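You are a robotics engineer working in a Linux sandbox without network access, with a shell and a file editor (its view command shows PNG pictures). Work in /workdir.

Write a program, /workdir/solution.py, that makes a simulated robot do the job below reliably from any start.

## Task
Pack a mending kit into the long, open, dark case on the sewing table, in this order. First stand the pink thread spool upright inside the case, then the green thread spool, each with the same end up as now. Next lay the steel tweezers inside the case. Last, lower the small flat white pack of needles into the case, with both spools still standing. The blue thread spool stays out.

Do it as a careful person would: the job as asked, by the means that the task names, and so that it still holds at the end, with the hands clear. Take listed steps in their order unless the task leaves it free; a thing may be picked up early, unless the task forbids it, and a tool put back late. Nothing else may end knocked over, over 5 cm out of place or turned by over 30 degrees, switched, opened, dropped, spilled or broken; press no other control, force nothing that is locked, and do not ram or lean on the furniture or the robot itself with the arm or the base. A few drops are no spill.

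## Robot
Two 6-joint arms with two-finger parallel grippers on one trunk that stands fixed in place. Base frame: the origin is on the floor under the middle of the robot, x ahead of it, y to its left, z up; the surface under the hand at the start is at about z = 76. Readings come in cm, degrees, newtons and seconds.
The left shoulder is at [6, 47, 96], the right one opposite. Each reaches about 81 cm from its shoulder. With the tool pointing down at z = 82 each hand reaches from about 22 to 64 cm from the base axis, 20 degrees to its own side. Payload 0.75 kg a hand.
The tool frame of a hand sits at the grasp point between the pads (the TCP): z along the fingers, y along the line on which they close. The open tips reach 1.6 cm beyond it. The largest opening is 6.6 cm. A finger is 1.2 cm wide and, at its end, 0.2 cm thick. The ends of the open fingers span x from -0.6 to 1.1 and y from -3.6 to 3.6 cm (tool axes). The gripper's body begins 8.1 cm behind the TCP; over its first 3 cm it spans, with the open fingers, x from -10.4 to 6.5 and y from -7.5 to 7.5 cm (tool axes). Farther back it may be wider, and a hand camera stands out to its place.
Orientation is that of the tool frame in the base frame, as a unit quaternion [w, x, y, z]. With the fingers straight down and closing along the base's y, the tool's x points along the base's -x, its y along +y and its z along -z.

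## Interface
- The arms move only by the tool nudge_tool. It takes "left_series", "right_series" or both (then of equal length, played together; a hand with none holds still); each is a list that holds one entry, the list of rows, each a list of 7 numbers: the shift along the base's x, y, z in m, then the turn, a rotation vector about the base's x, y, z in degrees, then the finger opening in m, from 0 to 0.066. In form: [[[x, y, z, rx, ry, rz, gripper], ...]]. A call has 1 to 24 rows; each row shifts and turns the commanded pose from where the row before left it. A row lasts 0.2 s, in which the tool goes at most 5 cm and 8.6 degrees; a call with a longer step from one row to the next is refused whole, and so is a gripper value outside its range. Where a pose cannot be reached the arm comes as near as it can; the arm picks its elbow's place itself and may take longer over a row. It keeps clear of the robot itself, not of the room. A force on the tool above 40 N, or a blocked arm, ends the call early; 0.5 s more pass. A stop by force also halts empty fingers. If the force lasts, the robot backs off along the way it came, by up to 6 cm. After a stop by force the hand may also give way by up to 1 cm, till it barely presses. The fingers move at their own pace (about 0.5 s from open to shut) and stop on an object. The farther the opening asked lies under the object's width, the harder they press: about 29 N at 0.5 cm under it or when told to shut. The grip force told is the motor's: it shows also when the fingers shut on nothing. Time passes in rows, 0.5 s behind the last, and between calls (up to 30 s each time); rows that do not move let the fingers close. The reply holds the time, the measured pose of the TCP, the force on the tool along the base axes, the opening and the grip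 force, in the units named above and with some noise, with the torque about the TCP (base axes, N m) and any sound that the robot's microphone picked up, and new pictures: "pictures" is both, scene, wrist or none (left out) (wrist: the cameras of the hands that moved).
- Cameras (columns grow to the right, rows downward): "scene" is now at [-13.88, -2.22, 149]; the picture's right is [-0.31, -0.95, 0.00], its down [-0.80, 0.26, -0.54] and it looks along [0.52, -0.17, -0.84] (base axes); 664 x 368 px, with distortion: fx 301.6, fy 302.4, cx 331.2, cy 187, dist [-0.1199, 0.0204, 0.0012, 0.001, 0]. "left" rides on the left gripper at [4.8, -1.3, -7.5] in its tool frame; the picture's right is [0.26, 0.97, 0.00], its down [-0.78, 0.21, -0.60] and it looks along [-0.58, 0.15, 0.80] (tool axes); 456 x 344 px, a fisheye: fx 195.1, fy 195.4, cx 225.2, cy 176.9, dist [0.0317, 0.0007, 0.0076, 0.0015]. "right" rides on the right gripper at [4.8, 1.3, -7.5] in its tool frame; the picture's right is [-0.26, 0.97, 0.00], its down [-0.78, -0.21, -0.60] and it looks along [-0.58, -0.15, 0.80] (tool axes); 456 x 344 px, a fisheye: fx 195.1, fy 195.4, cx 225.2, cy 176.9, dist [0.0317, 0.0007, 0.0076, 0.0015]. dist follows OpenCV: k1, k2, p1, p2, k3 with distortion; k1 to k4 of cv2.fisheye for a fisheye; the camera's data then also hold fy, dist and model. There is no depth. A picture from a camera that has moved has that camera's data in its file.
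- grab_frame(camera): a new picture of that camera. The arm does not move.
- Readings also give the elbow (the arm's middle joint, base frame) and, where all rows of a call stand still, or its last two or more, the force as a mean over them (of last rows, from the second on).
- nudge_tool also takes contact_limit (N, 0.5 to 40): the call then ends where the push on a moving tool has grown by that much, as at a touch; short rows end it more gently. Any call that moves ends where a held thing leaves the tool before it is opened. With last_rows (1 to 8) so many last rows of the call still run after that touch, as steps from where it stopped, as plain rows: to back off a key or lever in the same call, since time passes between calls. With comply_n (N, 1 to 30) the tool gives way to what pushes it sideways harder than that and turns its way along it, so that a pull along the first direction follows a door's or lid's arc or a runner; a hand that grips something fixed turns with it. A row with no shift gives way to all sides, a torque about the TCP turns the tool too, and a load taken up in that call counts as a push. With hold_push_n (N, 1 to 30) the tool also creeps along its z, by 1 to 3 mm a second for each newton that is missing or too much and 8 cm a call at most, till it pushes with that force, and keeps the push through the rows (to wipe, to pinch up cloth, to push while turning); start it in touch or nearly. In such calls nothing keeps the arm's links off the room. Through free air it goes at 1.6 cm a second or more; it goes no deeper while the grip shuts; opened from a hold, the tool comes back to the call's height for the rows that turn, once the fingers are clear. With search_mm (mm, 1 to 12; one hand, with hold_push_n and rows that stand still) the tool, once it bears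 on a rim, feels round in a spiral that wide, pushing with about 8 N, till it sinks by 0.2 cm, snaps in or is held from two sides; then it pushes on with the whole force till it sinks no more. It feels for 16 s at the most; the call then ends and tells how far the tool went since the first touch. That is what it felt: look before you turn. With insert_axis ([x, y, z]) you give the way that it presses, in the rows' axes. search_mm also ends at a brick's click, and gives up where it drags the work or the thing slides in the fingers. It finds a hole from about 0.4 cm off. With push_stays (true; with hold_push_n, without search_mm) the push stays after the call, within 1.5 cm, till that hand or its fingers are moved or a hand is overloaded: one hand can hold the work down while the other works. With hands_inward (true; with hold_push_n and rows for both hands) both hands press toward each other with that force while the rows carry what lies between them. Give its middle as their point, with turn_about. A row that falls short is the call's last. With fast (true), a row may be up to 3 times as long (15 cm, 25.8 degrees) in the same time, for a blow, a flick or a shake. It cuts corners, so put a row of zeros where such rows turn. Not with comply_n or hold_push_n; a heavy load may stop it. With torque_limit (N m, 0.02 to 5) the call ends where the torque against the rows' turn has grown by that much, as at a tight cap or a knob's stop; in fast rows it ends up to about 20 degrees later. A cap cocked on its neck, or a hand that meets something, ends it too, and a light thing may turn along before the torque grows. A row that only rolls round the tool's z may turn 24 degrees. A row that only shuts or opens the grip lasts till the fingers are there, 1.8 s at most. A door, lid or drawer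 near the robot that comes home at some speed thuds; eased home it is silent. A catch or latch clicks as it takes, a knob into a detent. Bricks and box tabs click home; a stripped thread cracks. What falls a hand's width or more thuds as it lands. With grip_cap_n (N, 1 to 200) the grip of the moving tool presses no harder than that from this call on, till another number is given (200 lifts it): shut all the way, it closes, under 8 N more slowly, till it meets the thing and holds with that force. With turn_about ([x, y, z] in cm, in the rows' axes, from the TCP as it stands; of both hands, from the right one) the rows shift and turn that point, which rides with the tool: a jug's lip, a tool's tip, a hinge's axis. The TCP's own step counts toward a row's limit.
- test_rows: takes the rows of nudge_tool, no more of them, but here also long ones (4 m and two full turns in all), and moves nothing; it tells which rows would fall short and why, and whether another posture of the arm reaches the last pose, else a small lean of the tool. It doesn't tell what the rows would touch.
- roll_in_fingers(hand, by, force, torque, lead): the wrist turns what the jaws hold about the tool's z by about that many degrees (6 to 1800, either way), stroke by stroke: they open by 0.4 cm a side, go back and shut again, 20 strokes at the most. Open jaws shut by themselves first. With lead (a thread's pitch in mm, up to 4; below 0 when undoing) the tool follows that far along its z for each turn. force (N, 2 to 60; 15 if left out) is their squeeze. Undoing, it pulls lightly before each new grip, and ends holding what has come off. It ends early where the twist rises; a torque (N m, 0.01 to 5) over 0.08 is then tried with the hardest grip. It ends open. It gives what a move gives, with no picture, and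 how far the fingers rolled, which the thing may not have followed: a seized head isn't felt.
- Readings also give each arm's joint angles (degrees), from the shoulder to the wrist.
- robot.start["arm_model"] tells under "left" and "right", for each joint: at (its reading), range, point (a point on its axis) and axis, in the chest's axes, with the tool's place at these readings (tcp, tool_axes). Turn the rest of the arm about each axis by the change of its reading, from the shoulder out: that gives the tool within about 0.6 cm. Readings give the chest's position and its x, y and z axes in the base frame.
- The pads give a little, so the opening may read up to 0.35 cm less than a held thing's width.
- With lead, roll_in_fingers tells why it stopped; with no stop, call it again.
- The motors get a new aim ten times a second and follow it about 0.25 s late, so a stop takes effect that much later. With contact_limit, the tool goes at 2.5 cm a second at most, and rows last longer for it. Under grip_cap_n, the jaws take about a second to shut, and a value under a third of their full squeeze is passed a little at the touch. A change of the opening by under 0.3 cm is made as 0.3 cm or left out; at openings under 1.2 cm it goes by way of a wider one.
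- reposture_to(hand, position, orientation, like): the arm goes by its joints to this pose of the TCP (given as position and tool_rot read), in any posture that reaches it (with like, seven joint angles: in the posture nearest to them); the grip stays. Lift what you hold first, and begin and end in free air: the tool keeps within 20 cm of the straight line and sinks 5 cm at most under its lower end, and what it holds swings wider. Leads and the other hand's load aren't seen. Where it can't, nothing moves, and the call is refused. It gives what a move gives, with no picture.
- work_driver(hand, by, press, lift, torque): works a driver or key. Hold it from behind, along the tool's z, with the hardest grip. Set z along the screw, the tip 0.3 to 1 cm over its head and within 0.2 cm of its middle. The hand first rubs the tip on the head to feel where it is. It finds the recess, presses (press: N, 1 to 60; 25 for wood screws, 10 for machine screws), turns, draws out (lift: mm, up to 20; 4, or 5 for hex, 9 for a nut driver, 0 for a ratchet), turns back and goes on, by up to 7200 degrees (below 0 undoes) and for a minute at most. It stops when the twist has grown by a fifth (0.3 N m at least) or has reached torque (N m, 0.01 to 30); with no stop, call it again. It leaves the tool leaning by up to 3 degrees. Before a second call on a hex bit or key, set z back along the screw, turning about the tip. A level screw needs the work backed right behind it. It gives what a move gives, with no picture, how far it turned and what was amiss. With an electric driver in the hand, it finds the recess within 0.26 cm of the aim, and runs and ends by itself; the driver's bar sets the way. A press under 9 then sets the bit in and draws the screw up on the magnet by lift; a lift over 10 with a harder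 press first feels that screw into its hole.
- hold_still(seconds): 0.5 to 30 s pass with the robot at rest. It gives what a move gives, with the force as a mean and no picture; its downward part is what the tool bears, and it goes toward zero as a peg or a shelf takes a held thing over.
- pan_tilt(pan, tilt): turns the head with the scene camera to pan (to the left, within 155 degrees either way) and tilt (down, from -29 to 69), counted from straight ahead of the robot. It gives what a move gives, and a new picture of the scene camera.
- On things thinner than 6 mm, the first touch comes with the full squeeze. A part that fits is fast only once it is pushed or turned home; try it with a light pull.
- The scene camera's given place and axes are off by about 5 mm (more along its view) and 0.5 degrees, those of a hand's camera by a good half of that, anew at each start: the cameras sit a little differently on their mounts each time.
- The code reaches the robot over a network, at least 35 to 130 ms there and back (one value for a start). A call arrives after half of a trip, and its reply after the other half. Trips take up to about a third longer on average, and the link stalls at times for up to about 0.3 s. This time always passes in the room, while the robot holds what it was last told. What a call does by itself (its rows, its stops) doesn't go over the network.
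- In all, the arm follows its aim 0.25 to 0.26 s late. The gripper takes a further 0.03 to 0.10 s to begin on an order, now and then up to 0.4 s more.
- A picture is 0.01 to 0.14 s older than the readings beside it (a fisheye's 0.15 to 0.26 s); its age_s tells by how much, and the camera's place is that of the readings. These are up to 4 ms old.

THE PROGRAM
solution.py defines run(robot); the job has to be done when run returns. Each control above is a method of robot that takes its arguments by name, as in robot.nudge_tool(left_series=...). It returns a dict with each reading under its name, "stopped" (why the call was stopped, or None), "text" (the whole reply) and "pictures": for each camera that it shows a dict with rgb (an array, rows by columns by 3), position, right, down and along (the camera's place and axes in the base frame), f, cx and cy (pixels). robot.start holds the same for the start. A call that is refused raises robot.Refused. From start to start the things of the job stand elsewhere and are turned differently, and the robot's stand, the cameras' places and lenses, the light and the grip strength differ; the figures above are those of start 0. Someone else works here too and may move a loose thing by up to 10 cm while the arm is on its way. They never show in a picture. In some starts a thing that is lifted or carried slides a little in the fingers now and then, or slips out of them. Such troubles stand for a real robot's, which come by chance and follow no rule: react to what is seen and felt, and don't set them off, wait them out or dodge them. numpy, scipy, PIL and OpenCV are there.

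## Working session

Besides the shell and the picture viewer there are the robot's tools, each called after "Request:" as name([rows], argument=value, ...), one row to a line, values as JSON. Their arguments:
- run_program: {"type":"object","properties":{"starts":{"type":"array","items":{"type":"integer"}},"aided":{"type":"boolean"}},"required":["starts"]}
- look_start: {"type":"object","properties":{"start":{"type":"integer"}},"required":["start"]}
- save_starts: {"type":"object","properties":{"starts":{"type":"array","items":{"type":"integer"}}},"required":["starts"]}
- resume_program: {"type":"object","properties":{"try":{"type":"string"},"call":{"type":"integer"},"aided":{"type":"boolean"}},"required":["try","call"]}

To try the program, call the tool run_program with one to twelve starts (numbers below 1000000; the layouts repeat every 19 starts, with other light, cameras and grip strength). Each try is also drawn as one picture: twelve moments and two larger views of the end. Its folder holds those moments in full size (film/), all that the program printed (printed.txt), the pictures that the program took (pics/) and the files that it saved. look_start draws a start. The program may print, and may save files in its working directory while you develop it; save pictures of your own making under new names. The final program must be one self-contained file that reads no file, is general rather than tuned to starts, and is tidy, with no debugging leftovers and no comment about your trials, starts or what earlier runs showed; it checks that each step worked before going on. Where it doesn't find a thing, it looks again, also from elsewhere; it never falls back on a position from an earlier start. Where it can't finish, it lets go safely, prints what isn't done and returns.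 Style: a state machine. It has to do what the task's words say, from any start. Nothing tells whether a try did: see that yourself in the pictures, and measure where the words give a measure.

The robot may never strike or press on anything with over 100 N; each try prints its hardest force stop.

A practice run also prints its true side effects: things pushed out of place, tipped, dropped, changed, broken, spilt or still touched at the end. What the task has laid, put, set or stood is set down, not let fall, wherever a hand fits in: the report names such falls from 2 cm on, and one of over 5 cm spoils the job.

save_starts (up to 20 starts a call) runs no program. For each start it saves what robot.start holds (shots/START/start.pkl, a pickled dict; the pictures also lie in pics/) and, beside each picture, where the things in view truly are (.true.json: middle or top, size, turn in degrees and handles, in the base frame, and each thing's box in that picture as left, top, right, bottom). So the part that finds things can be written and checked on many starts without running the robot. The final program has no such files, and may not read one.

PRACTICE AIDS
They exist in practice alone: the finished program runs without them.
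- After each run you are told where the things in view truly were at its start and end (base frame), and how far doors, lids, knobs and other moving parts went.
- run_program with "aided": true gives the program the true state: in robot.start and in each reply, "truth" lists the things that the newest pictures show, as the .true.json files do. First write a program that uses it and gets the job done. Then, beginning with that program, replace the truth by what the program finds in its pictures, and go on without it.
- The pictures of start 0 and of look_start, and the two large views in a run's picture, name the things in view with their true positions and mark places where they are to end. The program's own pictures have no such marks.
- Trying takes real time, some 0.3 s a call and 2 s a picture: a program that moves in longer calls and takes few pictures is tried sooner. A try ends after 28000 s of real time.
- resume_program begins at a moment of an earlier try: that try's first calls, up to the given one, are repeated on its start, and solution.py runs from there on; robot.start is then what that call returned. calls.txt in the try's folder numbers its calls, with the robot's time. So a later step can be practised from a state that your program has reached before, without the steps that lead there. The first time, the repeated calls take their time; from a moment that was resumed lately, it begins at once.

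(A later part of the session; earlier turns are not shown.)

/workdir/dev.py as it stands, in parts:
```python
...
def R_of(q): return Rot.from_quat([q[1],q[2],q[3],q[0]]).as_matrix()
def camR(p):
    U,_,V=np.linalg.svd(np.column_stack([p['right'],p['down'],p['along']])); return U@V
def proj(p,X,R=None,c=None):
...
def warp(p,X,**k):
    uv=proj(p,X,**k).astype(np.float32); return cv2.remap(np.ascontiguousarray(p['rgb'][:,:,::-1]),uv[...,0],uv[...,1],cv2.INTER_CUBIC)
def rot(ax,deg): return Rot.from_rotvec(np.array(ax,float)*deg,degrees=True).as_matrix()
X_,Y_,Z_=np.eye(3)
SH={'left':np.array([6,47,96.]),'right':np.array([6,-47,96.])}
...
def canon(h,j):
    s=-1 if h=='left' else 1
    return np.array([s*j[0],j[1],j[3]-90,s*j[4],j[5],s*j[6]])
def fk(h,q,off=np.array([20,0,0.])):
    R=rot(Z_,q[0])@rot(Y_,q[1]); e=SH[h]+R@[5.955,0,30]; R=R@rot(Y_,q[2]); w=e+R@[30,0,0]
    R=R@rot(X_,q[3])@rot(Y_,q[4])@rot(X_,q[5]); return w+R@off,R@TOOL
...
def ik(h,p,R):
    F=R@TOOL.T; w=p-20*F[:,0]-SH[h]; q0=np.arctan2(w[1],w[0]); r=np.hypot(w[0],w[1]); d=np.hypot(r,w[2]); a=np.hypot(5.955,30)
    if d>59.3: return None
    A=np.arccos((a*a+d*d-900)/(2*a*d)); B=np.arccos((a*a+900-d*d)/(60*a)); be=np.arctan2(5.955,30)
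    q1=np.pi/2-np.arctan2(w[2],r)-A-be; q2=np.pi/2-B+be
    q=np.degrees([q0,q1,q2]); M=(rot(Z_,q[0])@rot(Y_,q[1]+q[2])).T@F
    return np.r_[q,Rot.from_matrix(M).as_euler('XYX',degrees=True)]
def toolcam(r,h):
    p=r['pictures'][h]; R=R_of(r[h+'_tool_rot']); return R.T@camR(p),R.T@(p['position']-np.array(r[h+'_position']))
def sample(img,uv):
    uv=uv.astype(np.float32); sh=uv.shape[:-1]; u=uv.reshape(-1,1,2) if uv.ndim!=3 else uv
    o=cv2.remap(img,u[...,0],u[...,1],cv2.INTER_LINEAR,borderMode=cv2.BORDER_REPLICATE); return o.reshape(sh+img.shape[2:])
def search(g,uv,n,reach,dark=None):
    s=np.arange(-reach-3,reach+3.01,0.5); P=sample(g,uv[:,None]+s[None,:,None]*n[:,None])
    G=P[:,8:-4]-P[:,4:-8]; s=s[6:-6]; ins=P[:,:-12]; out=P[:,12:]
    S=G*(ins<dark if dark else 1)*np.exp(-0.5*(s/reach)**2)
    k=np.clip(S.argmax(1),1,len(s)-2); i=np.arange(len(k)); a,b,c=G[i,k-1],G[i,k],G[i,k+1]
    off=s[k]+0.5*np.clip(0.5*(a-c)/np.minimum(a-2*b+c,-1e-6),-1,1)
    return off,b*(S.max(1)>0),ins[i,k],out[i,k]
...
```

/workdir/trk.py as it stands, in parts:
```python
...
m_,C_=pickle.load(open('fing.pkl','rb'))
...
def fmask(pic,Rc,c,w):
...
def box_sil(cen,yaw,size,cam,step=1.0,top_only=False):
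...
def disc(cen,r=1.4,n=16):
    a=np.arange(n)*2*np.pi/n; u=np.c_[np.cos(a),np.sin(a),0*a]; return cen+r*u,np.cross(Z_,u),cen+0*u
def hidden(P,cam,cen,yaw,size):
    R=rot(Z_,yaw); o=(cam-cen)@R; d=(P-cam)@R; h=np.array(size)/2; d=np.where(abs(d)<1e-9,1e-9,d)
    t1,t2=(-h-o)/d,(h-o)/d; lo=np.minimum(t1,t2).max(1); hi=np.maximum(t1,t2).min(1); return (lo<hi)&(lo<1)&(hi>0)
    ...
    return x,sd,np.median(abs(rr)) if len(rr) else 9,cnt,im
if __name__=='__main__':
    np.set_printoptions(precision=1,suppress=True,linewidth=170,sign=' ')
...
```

View /workdir/v/a.png

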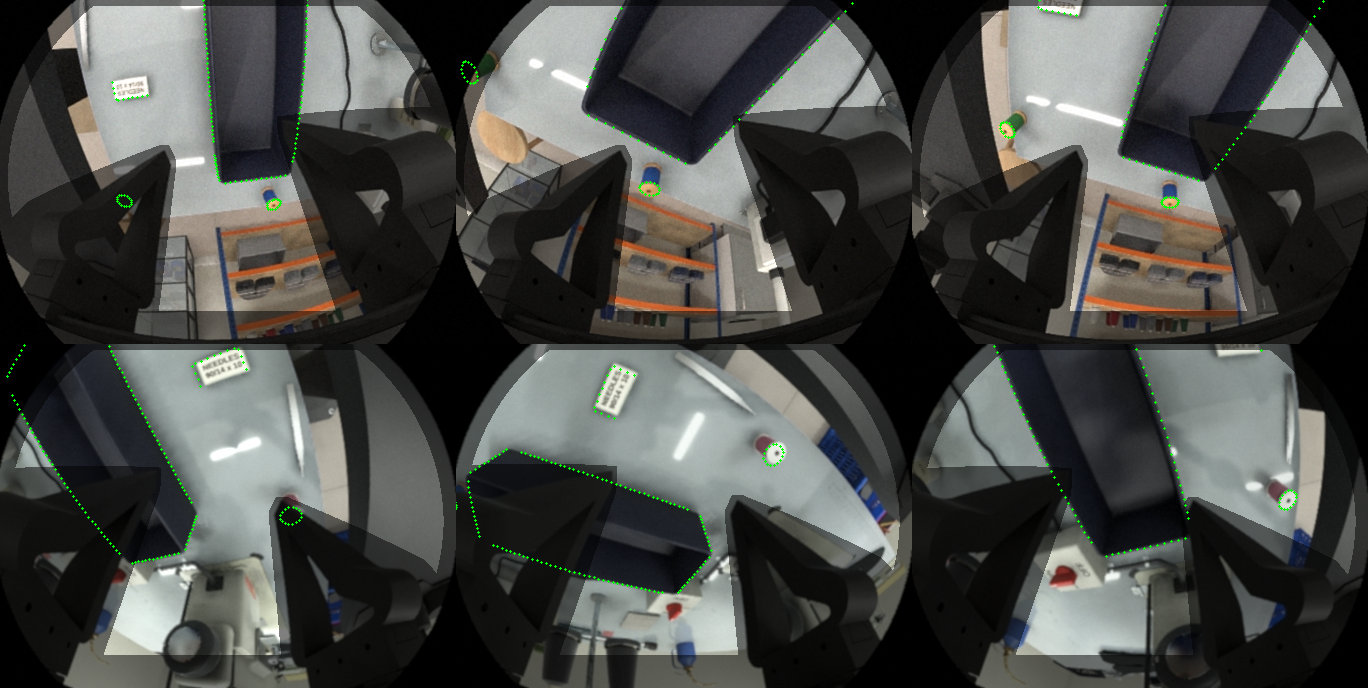

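```bash
cd /workdir; cat > d7.py <<'E'
from trk import *
np.set_printoptions(precision=2,suppress=True,linewidth=170,sign=' ')
T=pickle.load(open('trk.pkl','rb'))
def meas(r,h,truth,mount,x,reach=2):
    pic=r['pictures'][h]; Rc,c=toolcam(r,h); Rc0,c0=Rc,c; Rc=rot(mount[3:],1)@Rc; c=c+mount[:3]
    Rt=R_of(r[h+'_tool_rot']); pt=np.array(r[h+'_position']); mask=fmask(pic,Rc,c,r[h+'_opening'])
    R=rot(x[:3],1)@Rt; R,cam=R@Rc,pt+x[3:]+R@c
    f=cv2.GaussianBlur(pic['rgb'].astype(np.float32),(0,0),0.7); g=f.mean(2); wood=-(f[...,0]-f[...,2])/(g+20)*120
    case,sp,pack=truth
    E=[(box_sil(case['centre'],case['yaw'],case['size'],cam,0.8),g,75,25,0)]
    E+=[(disc(np.array(t['centre'])+[0,0,2.15]),wood,-25,20,1) for t in sp[1:]]+[(disc(np.array(sp[0]['centre'])+[0,0,2.15]),-g,-170,12,1)]
    E+=[(box_sil(pack['centre'],pack['yaw'],pack['size'],cam,0.7,True),-g,-150,15,1)]
    o=[]
    for k,((P,T,I),img,dark,mins,occ) in enumerate(E):
        uv=proj(pic,P,R,cam); t=proj(pic,P+T*1e-3,R,cam)-uv; n=t[:,::-1]*[1,-1]; n/=np.linalg.norm(n,axis=1)[:,None]
        n*=np.sign(np.sum(n*(uv-proj(pic,I,R,cam)),1))[:,None]
        off,st,i_,o_=search(img,uv,n,reach,dark); e=uv+off[:,None]*n
        ok=(st>mins)&(sample(mask.astype(np.float32),e)<.01)&(e[:,0]>2)&(e[:,0]<453)&~hidden(P,cam,np.array([-5,0,80]),0,[44,130,7])
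        if occ: ok&=~hidden(P,cam,case['centre'],case['yaw'],np.array(case['size'])+.6)
        o.append((P[ok],e[ok],n[ok],np.full(ok.sum(),k)))
    return [np.concatenate(a) for a in zip(*o)]+[Rc,c]
def axes(h,q):
    R=np.eye(3);A=[];P=[];p=SH[h].copy()
    for ax,a,l in zip((Z_,Y_,Y_,X_,Y_,X_),q,([0,0,0],[5.955,0,30],[30,0,0],[0,0,0],[0,0,0],[20,0,0])):
        A.append(R@ax);P.append(p.copy());R=R@rot(ax,a);p=p+R@l
    return np.array(A),np.array(P),p
import sys
for s,run in((7,'004_start7'),(17,'004_start17'),(4,'003_start4')):
  log=pickle.load(open(f'runs/{run}/log.pkl','rb')); tr=log[0][4]['truth']
  truth=([t for t in tr if t['name'].startswith('black case')][0],sorted([t for t in tr if t['name']=='thread spool'],key=lambda t:-t['centre'][1]),[t for t in tr if 'pack' in t['name']][0])
  cen=np.array([truth[0]['centre']]+[t['centre'] for t in truth[1][1:]+truth[1][:1]]+[truth[2]['centre']])
  L=[l for l in log if l[0] in('cal','up','dn')]; X=[t for t in T if t[0]==s]
  for h in('right','left'):
    D=[(l[4],t[6]) for l,t in zip(L,X) if l[1]==h]; mount=C_[2*s+(h=='right')]
    for mode in('free','const','joint','joint+sag','joint+const'):
      xs=[x for r,x in D]; n=len(D)
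      def dev(v,i):
        r=D[i][0]; A,P,p=AX[i]
        if mode=='free': return v[30+6*i:36+6*i]
        if mode=='const': return v[30:36]
        d=v[30:36].copy()
        if 'sag' in mode:
            tq=np.array([0,np.cross(p-P[1],-Z_)@A[1]/50,np.cross(p-P[2],-Z_)@A[2]/30,np.cross(p-P[3],-Z_)@A[3]/10,np.cross(p-P[4],-Z_)@A[4]/10,0]); d+=tq*v[36:42]
        x=np.r_[d@A,np.radians(d)@np.cross(A,p-P)]
        if 'const' in mode: x+=v[36:42]
        return x
      AX=[axes(h,canon(h,r[h+'_joint angles'])) for r,x in D]; RT=[(R_of(r[h+'_tool_rot']),np.array(r[h+'_position'])) for r,x in D]
      v=np.zeros(30+(6*n if mode=='free' else 12))
      if mode=='free': v[30:]=np.ravel(xs)
      for it in range(3):
        M=[meas(r,h,truth,mount,x,3) for (r,_),x in zip(D,xs)]
        def one(v,i):
            P,e,nn,k,Rc,c=M[i]; x=dev(v,i); R=rot(x[:3],1)@RT[i][0]; ob=v[:15].reshape(5,3)
            l=P-cen[k]; l=l*(1+(k==0)[:,None]*v[26:29]/[31,10.5,8.6])+(k==0)[:,None]*[0,0,v[28]/2]; a=np.radians(ob[k,2]); Q=cen[k]+l+np.c_[ob[k,0]-a*l[:,1],ob[k,1]+a*l[:,0],0*a]
            pic=dict(D[i][0]['pictures'][h]); pic['f']*=1+v[29]/100; pic['fy']*=1+v[29]/100
            return np.sum((proj(pic,Q,R@rot(v[23:26],1)@Rc,RT[i][1]+x[3:]+R@(c+v[20:23]))-e)*nn,1)+v[15+k]
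        sig=np.r_[np.tile([.03,.03,.3],5),[.5]*5,[.05]*3,[.3]*3,[.001]*3,.5,np.tile([4,4,4,1,1,1] if mode in('free','const') else [3]*6,(len(v)-30)//6)]
        if mode=='joint+const': sig[36:42]=[4,4,4,1,1,1]
        def f(v): return np.r_[np.concatenate([one(v,i) for i in range(n)])/.5,v/sig]
        for j in range(2):
            r0=f(v); J=np.array([(f(v+1e-4*np.eye(len(v))[k])-r0)/1e-4 for k in range(len(v))]).T; w=1/np.sqrt(1+(r0/(4 if it+j==0 else 1.5))**2); w[-len(v):]=1
            v=v-np.linalg.lstsq(J*w[:,None],r0*w,rcond=None)[0]
        xs=[dev(v,i) for i in range(n)]
      e=np.array([np.median(abs(one(v,i))) if len(M[i][0]) else 0 for i in range(n)])
      print(s,h[0],mode.ljust(11),'med %.2f max %.2f'%(e.mean(),e.max()),v[30:42] if mode!='free' else (np.mean(xs,0),np.std(xs,0)),'bias',v[[15,16,18,19]],'f %.2f'%v[29])
E
time python3 d7.py
```

```text
7 r free        med 0.15 max 0.25 (array([-0.37, -0.37, -0.18,  0.19,  0.13, -0.03]), array([ 0.53,  0.75,  0.14,  0.28,  0.14,  0.08])) bias [-0.57  0.82  0.28 -0.51] f -0.84
7 r const       med 0.36 max 0.76 [ 0.2  -0.3  -0.05  0.05  0.01  0.11  0.    0.    0.    0.    0.    0.  ] bias [-0.9   0.66  0.27 -0.48] f -0.38
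7 r joint       med 0.32 max 0.72 [ 0.17 -0.33  0.44 -0.32 -0.64  0.91  0.    0.    0.    0.    0.    0.  ] bias [-0.77  0.08  0.3  -0.62] f -0.45
7 r joint+sag   med 0.27 max 0.62 [ 0.12 -0.04  0.61 -0.27 -0.82  0.85 -0.   -0.06 -0.08 -0.26 -0.31  0.  ] bias [-0.65 -0.    0.31 -0.63] f -0.59
7 r joint+const med 0.30 max 0.86 [ 0.32 -0.06  0.52 -0.39 -1.33  0.82 -0.43  0.34 -0.25 -0.03 -0.2   0.47] bias [-0.59  0.56  0.24 -0.52] f -0.63
7 l free        med 0.16 max 0.24 (array([ 1.11, -2.61,  2.1 ,  0.08, -0.17, -0.3 ]), array([ 0.45,  0.58,  0.33,  0.18,  0.26,  0.13])) bias [-0.61  0.58  0.04 -0.48] f -1.09
7 l const       med 0.32 max 0.79 [ 1.04 -2.45 -1.15  0.02 -0.19  0.31  0.    0.    0.    0.    0.    0.  ] bias [-0.9  -0.24 -0.62 -0.32] f 0.77
7 l joint       med 0.24 max 0.42 [-0.77  0.2  -0.21  2.27 -0.27 -3.53  0.    0.    0.    0.    0.    0.  ] bias [-1.11  0.78  0.04 -0.4 ] f -0.27
7 l joint+sag   med 0.24 max 0.37 [-0.78  0.6  -0.13  2.33 -0.35 -3.57  0.   -0.19 -0.09 -0.07 -0.15  0.  ] bias [-1.1   0.84  0.04 -0.43] f -0.58
7 l joint+const med 0.22 max 0.43 [-0.67  0.22 -0.2   2.21 -0.53 -3.69  0.4  -0.14 -0.   -0.2   0.    0.06] bias [-1.01  0.72 -0.   -0.4 ] f -0.17
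17 r free        med 0.19 max 0.24 (array([ 0.75,  0.49, -0.58,  0.13,  0.14, -0.1 ]), array([ 0.44,  0.46,  0.23,  0.07,  0.16,  0.07])) bias [-0.55  0.64  0.08 -0.49] f -1.18
17 r const       med 0.34 max 0.65 [ 0.91  1.07 -1.87  0.08  0.05 -0.15  0.    0.    0.    0.    0.    0.  ] bias [-1.07  0.46 -0.   -0.58] f 0.34
17 r joint       med 0.28 max 0.48 [-0.41 -0.12  0.34  1.2  -0.56  0.17  0.    0.    0.    0.    0.    0.  ] bias [-0.9   0.58  0.05 -0.56] f 0.18
17 r joint+sag   med 0.28 max 0.48 [-0.4   0.19  0.67  1.19 -0.55  0.18 -0.   -0.14 -0.44 -0.11  0.03  0.  ] bias [-0.87  0.57  0.05 -0.56] f 0.02
17 r joint+const med 0.27 max 0.55 [-0.44  0.06  0.52  1.33 -1.2   0.52 -0.47  0.21  0.56 -0.06 -0.06  0.41] bias [-0.78  0.64  0.07 -0.51] f -0.05
17 l free        med 0.17 max 0.25 (array([ 0.65,  0.39,  0.41,  0.13,  0.09,  0.02]), array([ 0.32,  0.76,  0.17,  0.23,  0.12,  0.05])) bias [-0.66  0.58 -0.02 -0.65] f -0.91
17 l const       med 0.31 max 0.62 [ 0.35  0.9   0.86  0.27  0.22  0.01  0.    0.    0.    0.    0.    0.  ] bias [-0.66  0.66  0.02 -0.59] f -0.76
17 l joint       med 0.28 max 0.56 [ 0.53  0.15 -0.2  -0.53  0.59 -0.26  0.    0.    0.    0.    0.    0.  ] bias [-0.75  0.63 -0.   -0.55] f -0.52
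17 l joint+sag   med 0.27 max 0.51 [ 0.48  1.09 -1.27 -0.44  0.6  -0.39  0.   -0.75  0.93 -0.21 -0.25  0.  ] bias [-0.69  0.6  -0.03 -0.58] f -0.76
17 l joint+const med 0.28 max 0.52 [ 0.68  0.02  0.25 -0.94  0.24 -0.66  0.52 -0.28 -0.76  0.09 -0.17  0.18] bias [-0.76  0.57 -0.01 -0.62] f -0.42
4 r free        med 0.19 max 0.25 (array([ 1.93,  1.54, -0.34, -0.05,  0.06,  0.09]), array([ 0.56,  0.66,  0.62,  0.09,  0.14,  0.27])) bias [-0.67  0.65  0.04 -0.44] f -0.63
4 r const       med 0.52 max 1.27 [ 1.58  3.02 -1.69  0.09  0.15 -0.36  0.    0.    0.    0.    0.    0.  ] bias [ 0.16  0.09 -0.41 -0.58] f -1.30
4 r joint       med 0.29 max 0.61 [-0.89 -0.37  0.19  2.76 -0.32 -1.05  0.    0.    0.    0.    0.    0.  ] bias [-0.94  0.57  0.01 -0.56] f 0.18
4 r joint+sag   med 0.29 max 0.57 [-0.95 -0.63  0.92  2.83 -0.33 -1.09  0.    0.22 -0.7   0.02  0.19  0.  ] bias [-0.94  0.58 -0.   -0.56] f 0.16
4 r joint+const med 0.29 max 0.72 [-0.57 -0.29  0.33  2.59 -0.73 -1.23 -0.02  0.52 -0.44  0.19 -0.26  0.22] bias [-0.92  0.63  0.03 -0.44] f 0.13
4 l free        med 0.15 max 0.26 (array([-2.69,  1.74, -2.68, -0.33, -0.24,  0.28]), array([ 1.12,  0.7 ,  0.64,  0.15,  0.28,  0.55])) bias [-0.91  0.44  0.15 -0.31] f -0.13
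4 l const       med 0.79 max 2.71 [-2.8   2.49 -2.15 -0.49 -0.22  0.19  0.    0.    0.    0.    0.    0.  ] bias [-0.8   0.21 -0.11 -0.22] f 0.31
4 l joint       med 0.48 max 1.51 [ 0.57 -2.18  2.86 -3.14 -2.76  4.24  0.    0.    0.    0.    0.    0.  ] bias [-0.98  0.46  0.06 -0.37] f 0.91
4 l joint+sag   med 0.45 max 0.94 [ 0.34 -0.48 -0.92 -2.81 -2.47  4.17  0.   -1.41  3.32  0.36  0.22  0.  ] bias [-1.08  0.34  0.09 -0.44] f 1.04
4 l joint+const med 0.46 max 1.46 [ 0.19 -3.2   3.26 -2.21 -2.98  5.85  0.71  1.57  2.31  0.13 -0.28 -0.88] bias [-0.71  0.32  0.05 -0.31] f 0.01
real	1m11.793s
user	1m24.796s
sys	0m3.080s
```

```bash
cd /workdir
cat > solution.py <<'E'
import sys; sys.path.insert(0,'/workdir')
from dev import *
DOWN=np.diag([-1.,1,-1])
def q_of(R):
    x,y,z,w=Rot.from_matrix(R).as_quat(); return [w,x,y,z]
def run(robot):
    log=[]
    s=robot.start
    cmd={h:[np.array(s[h+'_position']),R_of(s[h+'_tool_rot'])] for h in('left','right')}
    def go(h,p,R,tag,pic=None,n=None,extra=0,g=6.6,**k):
        p0,R0=cmd[h]; d=np.array(p)-p0; w=Rot.from_matrix(R@R0.T).as_rotvec(degrees=True)
        n=n or int(max(1,np.ceil(np.linalg.norm(d)/3),np.ceil(np.linalg.norm(w)/8.3)))
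        rows=([[*(d/n/100),*(w/n),g/100]]*n+[[0,0,0,0,0,0,g/100]]*extra)[:24]
        if pic:k['pictures']=pic
        r=robot.nudge_tool(**{h+'_series':[rows]},**k); cmd[h]=[np.array(p,float),R]
        if 'short' in r['text']: print(tag,h,p,'SHORT')
        log.append((tag,h,np.array(p),R,r)); return r
    log.append(('start',None,None,None,s))
    go('left',[28,10,112],DOWN,'up'); go('left',[22,52,116],DOWN,'park')
    for P,yaw,tilt in [((33,-3,96),60,35),((42,0,96),80,35),((50,2,96),100,35),((30,8,90),50,50),((26,10,100),50,35),((38,6,104),80,30),((47,4,104),90,40),((45,-12,100),0,30),((45,-5,104),20,45)]:
        R=rot(Z_,yaw)@rot(Y_,-tilt)@DOWN; print(ik('right',np.array(P),R))
        if ik('right',np.array(P),R) is not None: go('right',P,R,'env','wrist',extra=2,g=6.6)
    go('right',[28,-15,112],DOWN,'up'); go('right',[25,-45,116],DOWN,'up')
    log.append(('scene',None,None,None,robot.pan_tilt(pan=15,tilt=45)))
    for P,yaw,tilt in [((28,30,112),0,20),((40,15,112),0,0),((48,18,112),0,10),((40,10,104),60,10),((26,22,100),0,25),((27,35,100),0,25),((28,50,104),0,25)]:
        R=rot(Z_,yaw)@rot(Y_,-tilt)@DOWN; print(ik('left',np.array(P),R))
        if P==(26,22,100): go('left',[27,12,102],DOWN,'via')
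        if ik('left',np.array(P),R) is not None: go('left',P,R,'env','wrist',extra=2,g=6.6)
    go('left',[22,52,116],DOWN,'park')
    go('right',[28,-25,118],DOWN,'up')
    R=rot(Y_,80)@np.column_stack([[0,0,-1],[-1,0,0],[0,1,0]]); P=[13,5,146]
    R0=np.column_stack([[0,0,-1],[-1,0,0],[0,1,0.]])
    r=robot.reposture_to(hand='right',position=P,orientation=q_of(R0)); cmd['right']=[np.array(P,float),R0]
    print(r['right_joint angles']); a0=r['right_joint angles'][6]
    robot.pan_tilt(pan=-8,tilt=5)
    go('right',P,rot(Y_,-165-a0)@R0,'roll','scene',extra=2,g=3)
    for a in range(-150,170,15): r=go('right',P,rot(Y_,a-a0)@R0,'roll','scene',extra=2,g=3)
    print(r['right_joint angles'])
    pickle.dump(log,open('log.pkl','wb'))
E
```

```text
(no output)
```

Request:
run_program(starts=[17], aided=true)

```text
start 17: the program ran to its end; ended at 85 s after 46 calls; force stops 0; side effects: none; picture: runs/005_start17/film.png
truly, at the start (base frame, cm): thread spool middle [29.2, 1.9, 78.1], turned -1.0 degrees; eyelet case top [43.4, 0.0, 76.4], turned 89.0 degrees; thread spool middle [29.5, -18.2, 78.1], turned -58.0 degrees; tweezers middle [25.3, 15.7, 76.4], turned 39.0 degrees; black case of eyelet boxes middle [43.4, 0.0, 80.3], turned 89.0 degrees; sealed pack of machine needles middle [32.3, -6.8, 76.4], turned -83.0 degrees; handwheel middle [43.0, 22.3, 93.5], turned to 0.0 degrees (shut 0.0, open 360.0); lamp key middle [45.6, 29.8, 102.5], slid to -0.0 (shut 0.0, open 0.3); tack key middle [45.6, 33.7, 102.5], slid to -0.0 (shut 0.0, open 0.3); reverse lever middle [35.1, 34.7, 89.2], turned to -0.0 degrees (shut 0.0, open 22.0); seam key middle [45.6, 37.5, 102.5], slid to -0.0 (shut 0.0, open 0.3); winder latch middle [43.3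, 43.8, 100.3], turned to 0.0 degrees (shut 0.0, open 48.0); stitch length dial middle [35.9, 43.8, 89.2], turned to 90.0 degrees (shut 0.0, open 180.0); thread spool middle [48.3, -28.0, 78.1], turned -90.0 degrees; main switch middle [59.5, 17.0, 82.6], turned to 180.0 degrees (shut 0.0, open 180.0); table drawer middle [38.6, -11.0, 66.3], slid to 0.0 (shut 0.0, open 25.0)
truly, at the end (base frame, cm): thread spool middle [29.2, 1.9, 78.1], turned -1.0 degrees; tweezers middle [25.3, 15.7, 76.4], turned 39.0 degrees; black case of eyelet boxes middle [45.5, -6.4, 80.3], turned 89.0 degrees; winder latch middle [43.3, 43.8, 100.3], turned to 0.0 degrees (shut 0.0, open 48.0); winder spindle middle [45.0, 47.5, 99.6], turned to 0.0 degrees (shut 0.0, open 360.0); stitch length dial middle [35.9, 43.8, 89.2], turned to 90.0 degrees (shut 0.0, open 180.0); tack key middle [45.6, 33.7, 102.5], slid to -0.0 (shut 0.0, open 0.3); tension nut middle [37.0, 62.6, 87.7], turned to 135.0 degrees (shut 0.0, open 270.0); reverse lever middle [35.1, 34.7, 89.2], turned to -0.0 degrees (shut 0.0, open 22.0); lamp key middle [45.6, 29.8, 102.5], slid to -0.0 (shut 0.0, open 0.3); handwheel middle [43.0, 22.3, 93.5], turned to 0.0 degrees (shut 0.0, open 360.0)
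truly, parts that move: handwheel turns from 0 (shut) to 360 (open) degrees: 0 at the start, 0 to 0 on the way, 0 at the end; lamp key slides from 0 (shut) to 3 (open) mm: -0 at the start, -0 to -0 on the way, -0 at the end; tack key slides from 0 (shut) to 3 (open) mm: -0 at the start, -0 to -0 on the way, -0 at the end; reverse lever turns from 0 (shut) to 22 (open) degrees: -0 at the start, -0 to -0 on the way, -0 at the end; seam key slides from 0 (shut) to 3 (open) mm: -0 at the start, -0 to -0 on the way, -0 at the end; winder latch turns from 0 (shut) to 48 (open) degrees: 0 at the start, 0 to 0 on the way, 0 at the end; stitch length dial turns from 0 (shut) to 180 (open) degrees: 90 at the start, 90 to 90 on the way, 90 at the end; main switch turns from 0 (shut) to 180 (open) degrees: 180 at the start, 180 to 180 on the way, 180 at the end
[58.02682126 12.82994981  9.80469567  2.11231429 32.39893668 -3.40028254]
[ 46.39266132  29.77160944 -16.86595741  24.65189379  49.5645686
 -45.13973661]
None
[ 71.88657008  30.1256222    2.33876737 -60.61893279  19.1298398
  73.68625011]
[ 75.3244824   29.52986069 -24.20353155 -17.72759565  53.6826352
  31.90909957]
[ 54.95706395  38.08823582 -48.42332791  12.77786143  73.12548241
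 -25.7958899 ]
None
[ 50.35582504  19.97756621 -10.69375952 -25.6100595   62.96454262
  58.55754757]
[ 55.32315575  19.20017093 -11.09308828 -33.45782584  47.8646495
  50.52449805]
[-48.27530319 -24.08663761  14.5397679   14.82516978  86.06484287
 -47.54043712]
[-4.32642954e+01  2.79582987e+01 -5.21489038e+01 -3.18055468e-15
  1.14190605e+02 -4.32642954e+01]
None
[ -51.11614184   35.11178239  -47.78238519    9.70568842  106.08411398
 -108.69965693]
[-65.20753029 -13.57346516  29.90038445  25.07584115  64.85881952
 -74.23763664]
[-43.72199675 -34.39555194  45.91801284  19.45253155  61.2944525
 -50.54510061]
[ 12.48613909 -43.0421647   42.78222588  -5.74522588  65.88893882
  13.7016746 ]
[77.5, 12.7, 0.0, 31.0, 16.2, 48.9, -10.8]
[77.6, 13.8, 0.0, 29.3, 16.8, 49.2, 164.0]
```

```bash
cd /workdir; cat > env.py <<'E'
from trk import *
# station frame: origin under handwheel face centre; boxes (x0,x1,y0,y1,z0,z1)
BOX={
'bed':(-10,9,4,51,76,77),
'pillar':(-7,7,6.5,19,76,100),
'arm':(-6,6,4.5,48,87,100),
'wheel':(-4.2,4.2,0,4.5,89.3,97.7),
'panel':(0,8,5,18,100,107),
'switch':(12.5,20.5,-9.3,-1.3,76,81.6),
'rod':(0,14,0,2,76,81),
'cones':(24,33,-30,-8.5,86,99),
'pole':(27.5,29.5,-20.3,-18.3,76,130),
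'socket':(26,31,-48,-38,76,88),
'table':(-24,45,-54,70,72,76),
}
EDG=[(0,1),(0,2),(0,4),(1,3),(1,5),(2,3),(2,6),(3,7),(4,5),(4,6),(5,7),(6,7)]
def draw(im,pic,R,c,o,S,BOX,yaw=0):
    for i,(k,b) in enumerate(BOX.items()):
        C=np.array([[x,y,z] for x in b[:2] for y in b[2:4] for z in b[4:]],float)@rot(Z_,yaw).T+[o[0],o[1],0]
        col=[(0,255,0),(0,0,255),(255,100,0),(0,255,255),(255,0,255),(255,255,0)][i%6]
        for a,bb in EDG:
            P=np.linspace(C[a],C[bb],30); ok=((P-c)@R[:,2])/np.linalg.norm(P-c,axis=1)>(.3 if pic['model']=='fisheye' else .6)
            if ok.sum()>1: cv2.polylines(im,[np.round((proj(pic,P[ok],R,c)+.5)*S-.5).astype(np.int32)],False,col,1)
def envviews():
    log=pickle.load(open('runs/005_start17/log.pkl','rb')); V=[]
    J={'right':[-0.41,-0.12,0.34,1.2,-0.56,0.17],'left':[0.53,0.15,-0.2,-0.53,0.59,-0.26]}
    for tag,h,p,R,r in log:
        if tag=='env':
            q=canon(h,r[h+'_joint angles']); a,A=fk(h,q); b,B=fk(h,q+J[h]); Rt=B@A.T@R_of(r[h+'_tool_rot']); pt=r[h+'_position']+b-a
            Rc,c=toolcam(r,h); m=C_[34+(h=='right')]; V.append((r['pictures'][h],Rt@rot(m[3:],1)@Rc,pt+Rt@(c+m[:3])))
        if tag=='scene': pic=r['pictures']['scene']; V.append((pic,camR(pic),pic['position']))
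    return V
if __name__=='__main__':
    V=envviews(); print(len(V)); ims=[]
    for i,(pic,R,c) in enumerate(V):
        if pic['model']!='fisheye': continue
        im=pic['rgb'][:270,:,::-1].copy(); cv2.putText(im,str(i),(5,25),0,.8,(0,255,255),2); ims.append(im)
    ims=ims[:12]
    cv2.imwrite('v/a.png',np.vstack([np.hstack(ims[i:i+3]) for i in range(0,12,3)]))
E
python3 env.py
```

```text
14
```

View /workdir/v/a.png

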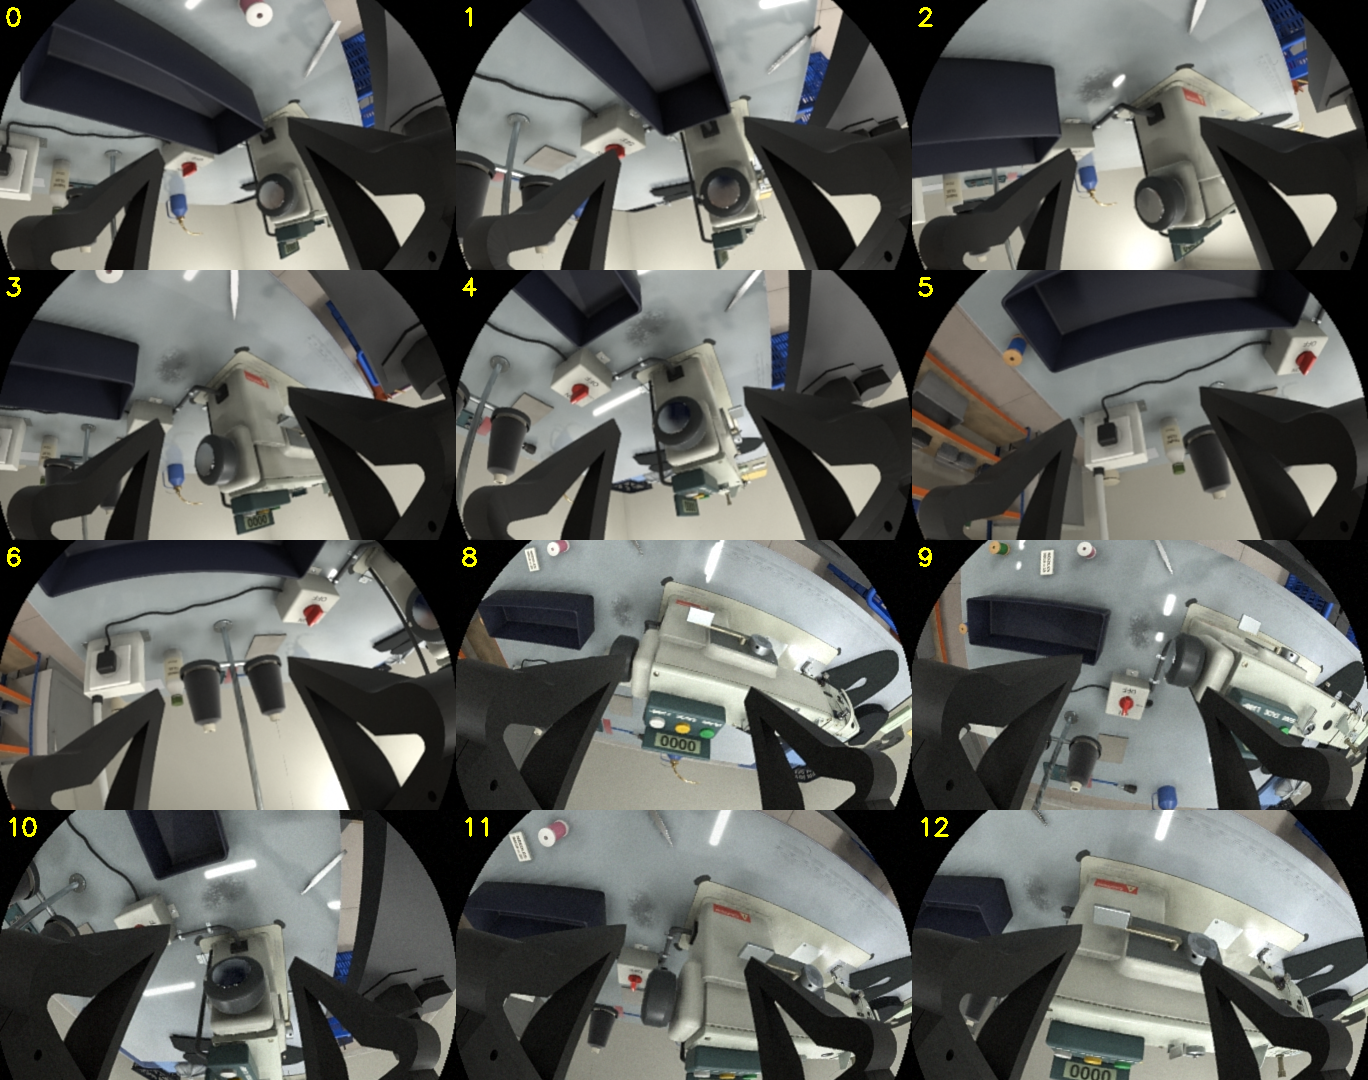

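```bash
cd /workdir; cat > e2.py <<'E'
from env import *
import sys
exec(open('box.py').read())
V=envviews(); o=np.array([43,22.3,0])
def virt(i,tgt,fov):
    pic,R,c=V[i]; z=o+tgt-c; z/=np.linalg.norm(z); x=np.cross(z,Z_); x/=np.linalg.norm(x); y=np.cross(z,x); Rv=np.column_stack([x,y,z])
    W,H=450,450; f=W/2/np.tan(np.radians(fov/2)); u,v=np.meshgrid(np.arange(W)-W/2,np.arange(H)-H/2)
    im=warp(pic,c+np.stack([u,v,u*0+f],-1)@Rv.T,R=R,c=c); im=(255*(im/255.)**.7).astype(np.uint8)
    draw(im,dict(model='r',f=f,fy=f,cx=W/2,cy=H/2,dist=[0]*5),Rv,c,o,1,BOX); return im
ims=[virt(4,[2,2,90],75),virt(11,[3,6,88],75),virt(9,[6,0,84],70),virt(2,[2,4,90],75),virt(7,[8,8,90],42),virt(6,[26,-25,88],95)]
cv2.imwrite('v/a.png',np.vstack([np.hstack(ims[i:i+3]) for i in (0,3)]))
E
cat > box.py <<'E'
BOX={
'bed':(-10,9,4,51,76,76.6),
'pillar':(-7,7,6.5,19,76,90),
'arm':(-5,6,4.5,48,87,99.5),
'wheel':(-4.2,4.2,0,4,89.3,97.7),
'panel':(0,8,5,18,99.5,107),
'switch':(12.5,20.5,-9.3,-1.3,76,81.6),
'rod':(0,14,0,2,76,81),
'cones':(24.5,32.5,-30,-8.8,86,99),
'pole':(27.5,29.5,-20.3,-18.3,76,130),
'socket':(26,31,-48,-38,76,88),
'table':(-24,45,-54,70,76,76),
}
E
python3 e2.py
```

```text
(no output)
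```

View /workdir/v/a.png

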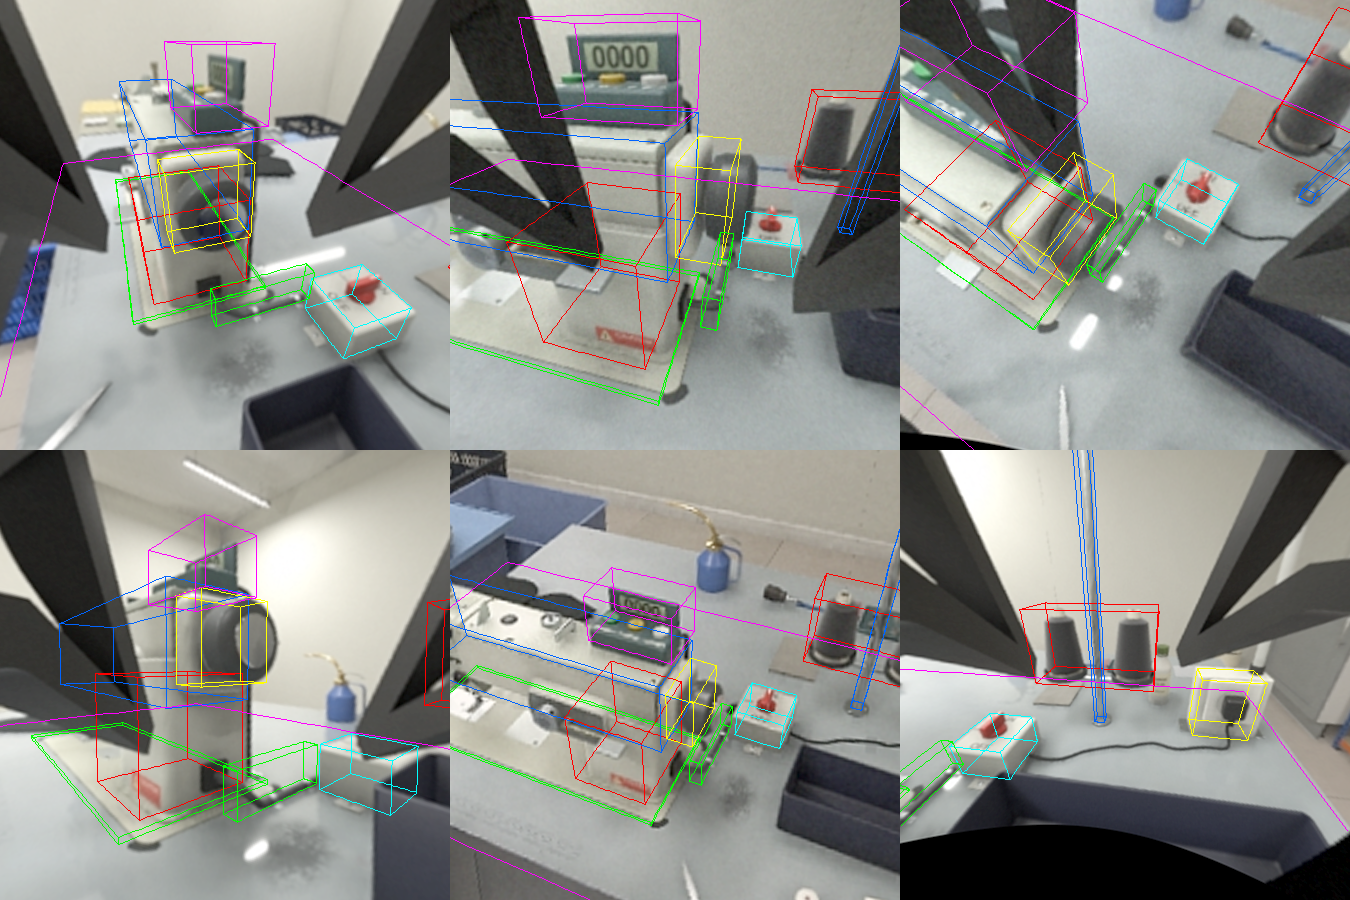

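```bash
cd /workdir; cat > box.py <<'E'
BOX={
'bed':(-10,9.5,2.8,51,76,76.8),
'pillar':(-6.8,6.8,4.3,19,76,88),
'arm':(-5.3,5.5,4.3,49,87,99.3),
'wheel':(-4,4,-2,2,89.5,97.5),
'panel':(0.5,7.5,5,17.5,99.3,103),
'switch':(12.3,20.5,-9.3,-1.3,76,81.6),
'rod':(0,13,-1.2,4.3,76,79.5),
'cones':(24.5,32.5,-30,-8.8,86,99),
'pole':(27.5,29.5,-20.3,-18.3,76,130),
'socket':(25.5,33,-48.5,-38,76,88),
'cover':(-4.5,4.8,2,4.5,87.5,98.3),
'disp':(5.5,8,6,16.5,103,106.8),
'lever':(-9.3,-5,8,24.5,86.5,92),
}
E
python3 e2.py; cat > e3.py <<'E'
from env import *
V=envviews(); o=np.array([43,22.3,0])
def top(i,xr,yr,z=76,S=9):
    pic,R,c=V[i]; xs=np.arange(xr[1],xr[0],-1/S); ys=np.arange(yr[1],yr[0],-1/S); Y,X=np.meshgrid(ys,xs)
    im=warp(pic,np.stack([X,Y,X*0+z],-1)+o,R=R,c=c)
    for x in range(xr[0],xr[1],5): k=int((xr[1]-x)*S)-1; im[k,::4]=(0,255,255); cv2.putText(im,str(x),(0,k),0,.4,(0,0,255))
    for y in range(yr[0],yr[1],5): k=int((yr[1]-y)*S)-1; im[::4,k]=(0,255,255); cv2.putText(im,str(y),(k,10),0,.4,(0,0,255))
    return im
a=top(7,(-30,45),(-65,85))
b=np.hstack([top(i,(-30,25),(-25,25)) for i in(9,10,4)])
cv2.imwrite('v/b.png',np.vstack([a,b]))
E
python3 e3.py
```

```text
(no output)
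```

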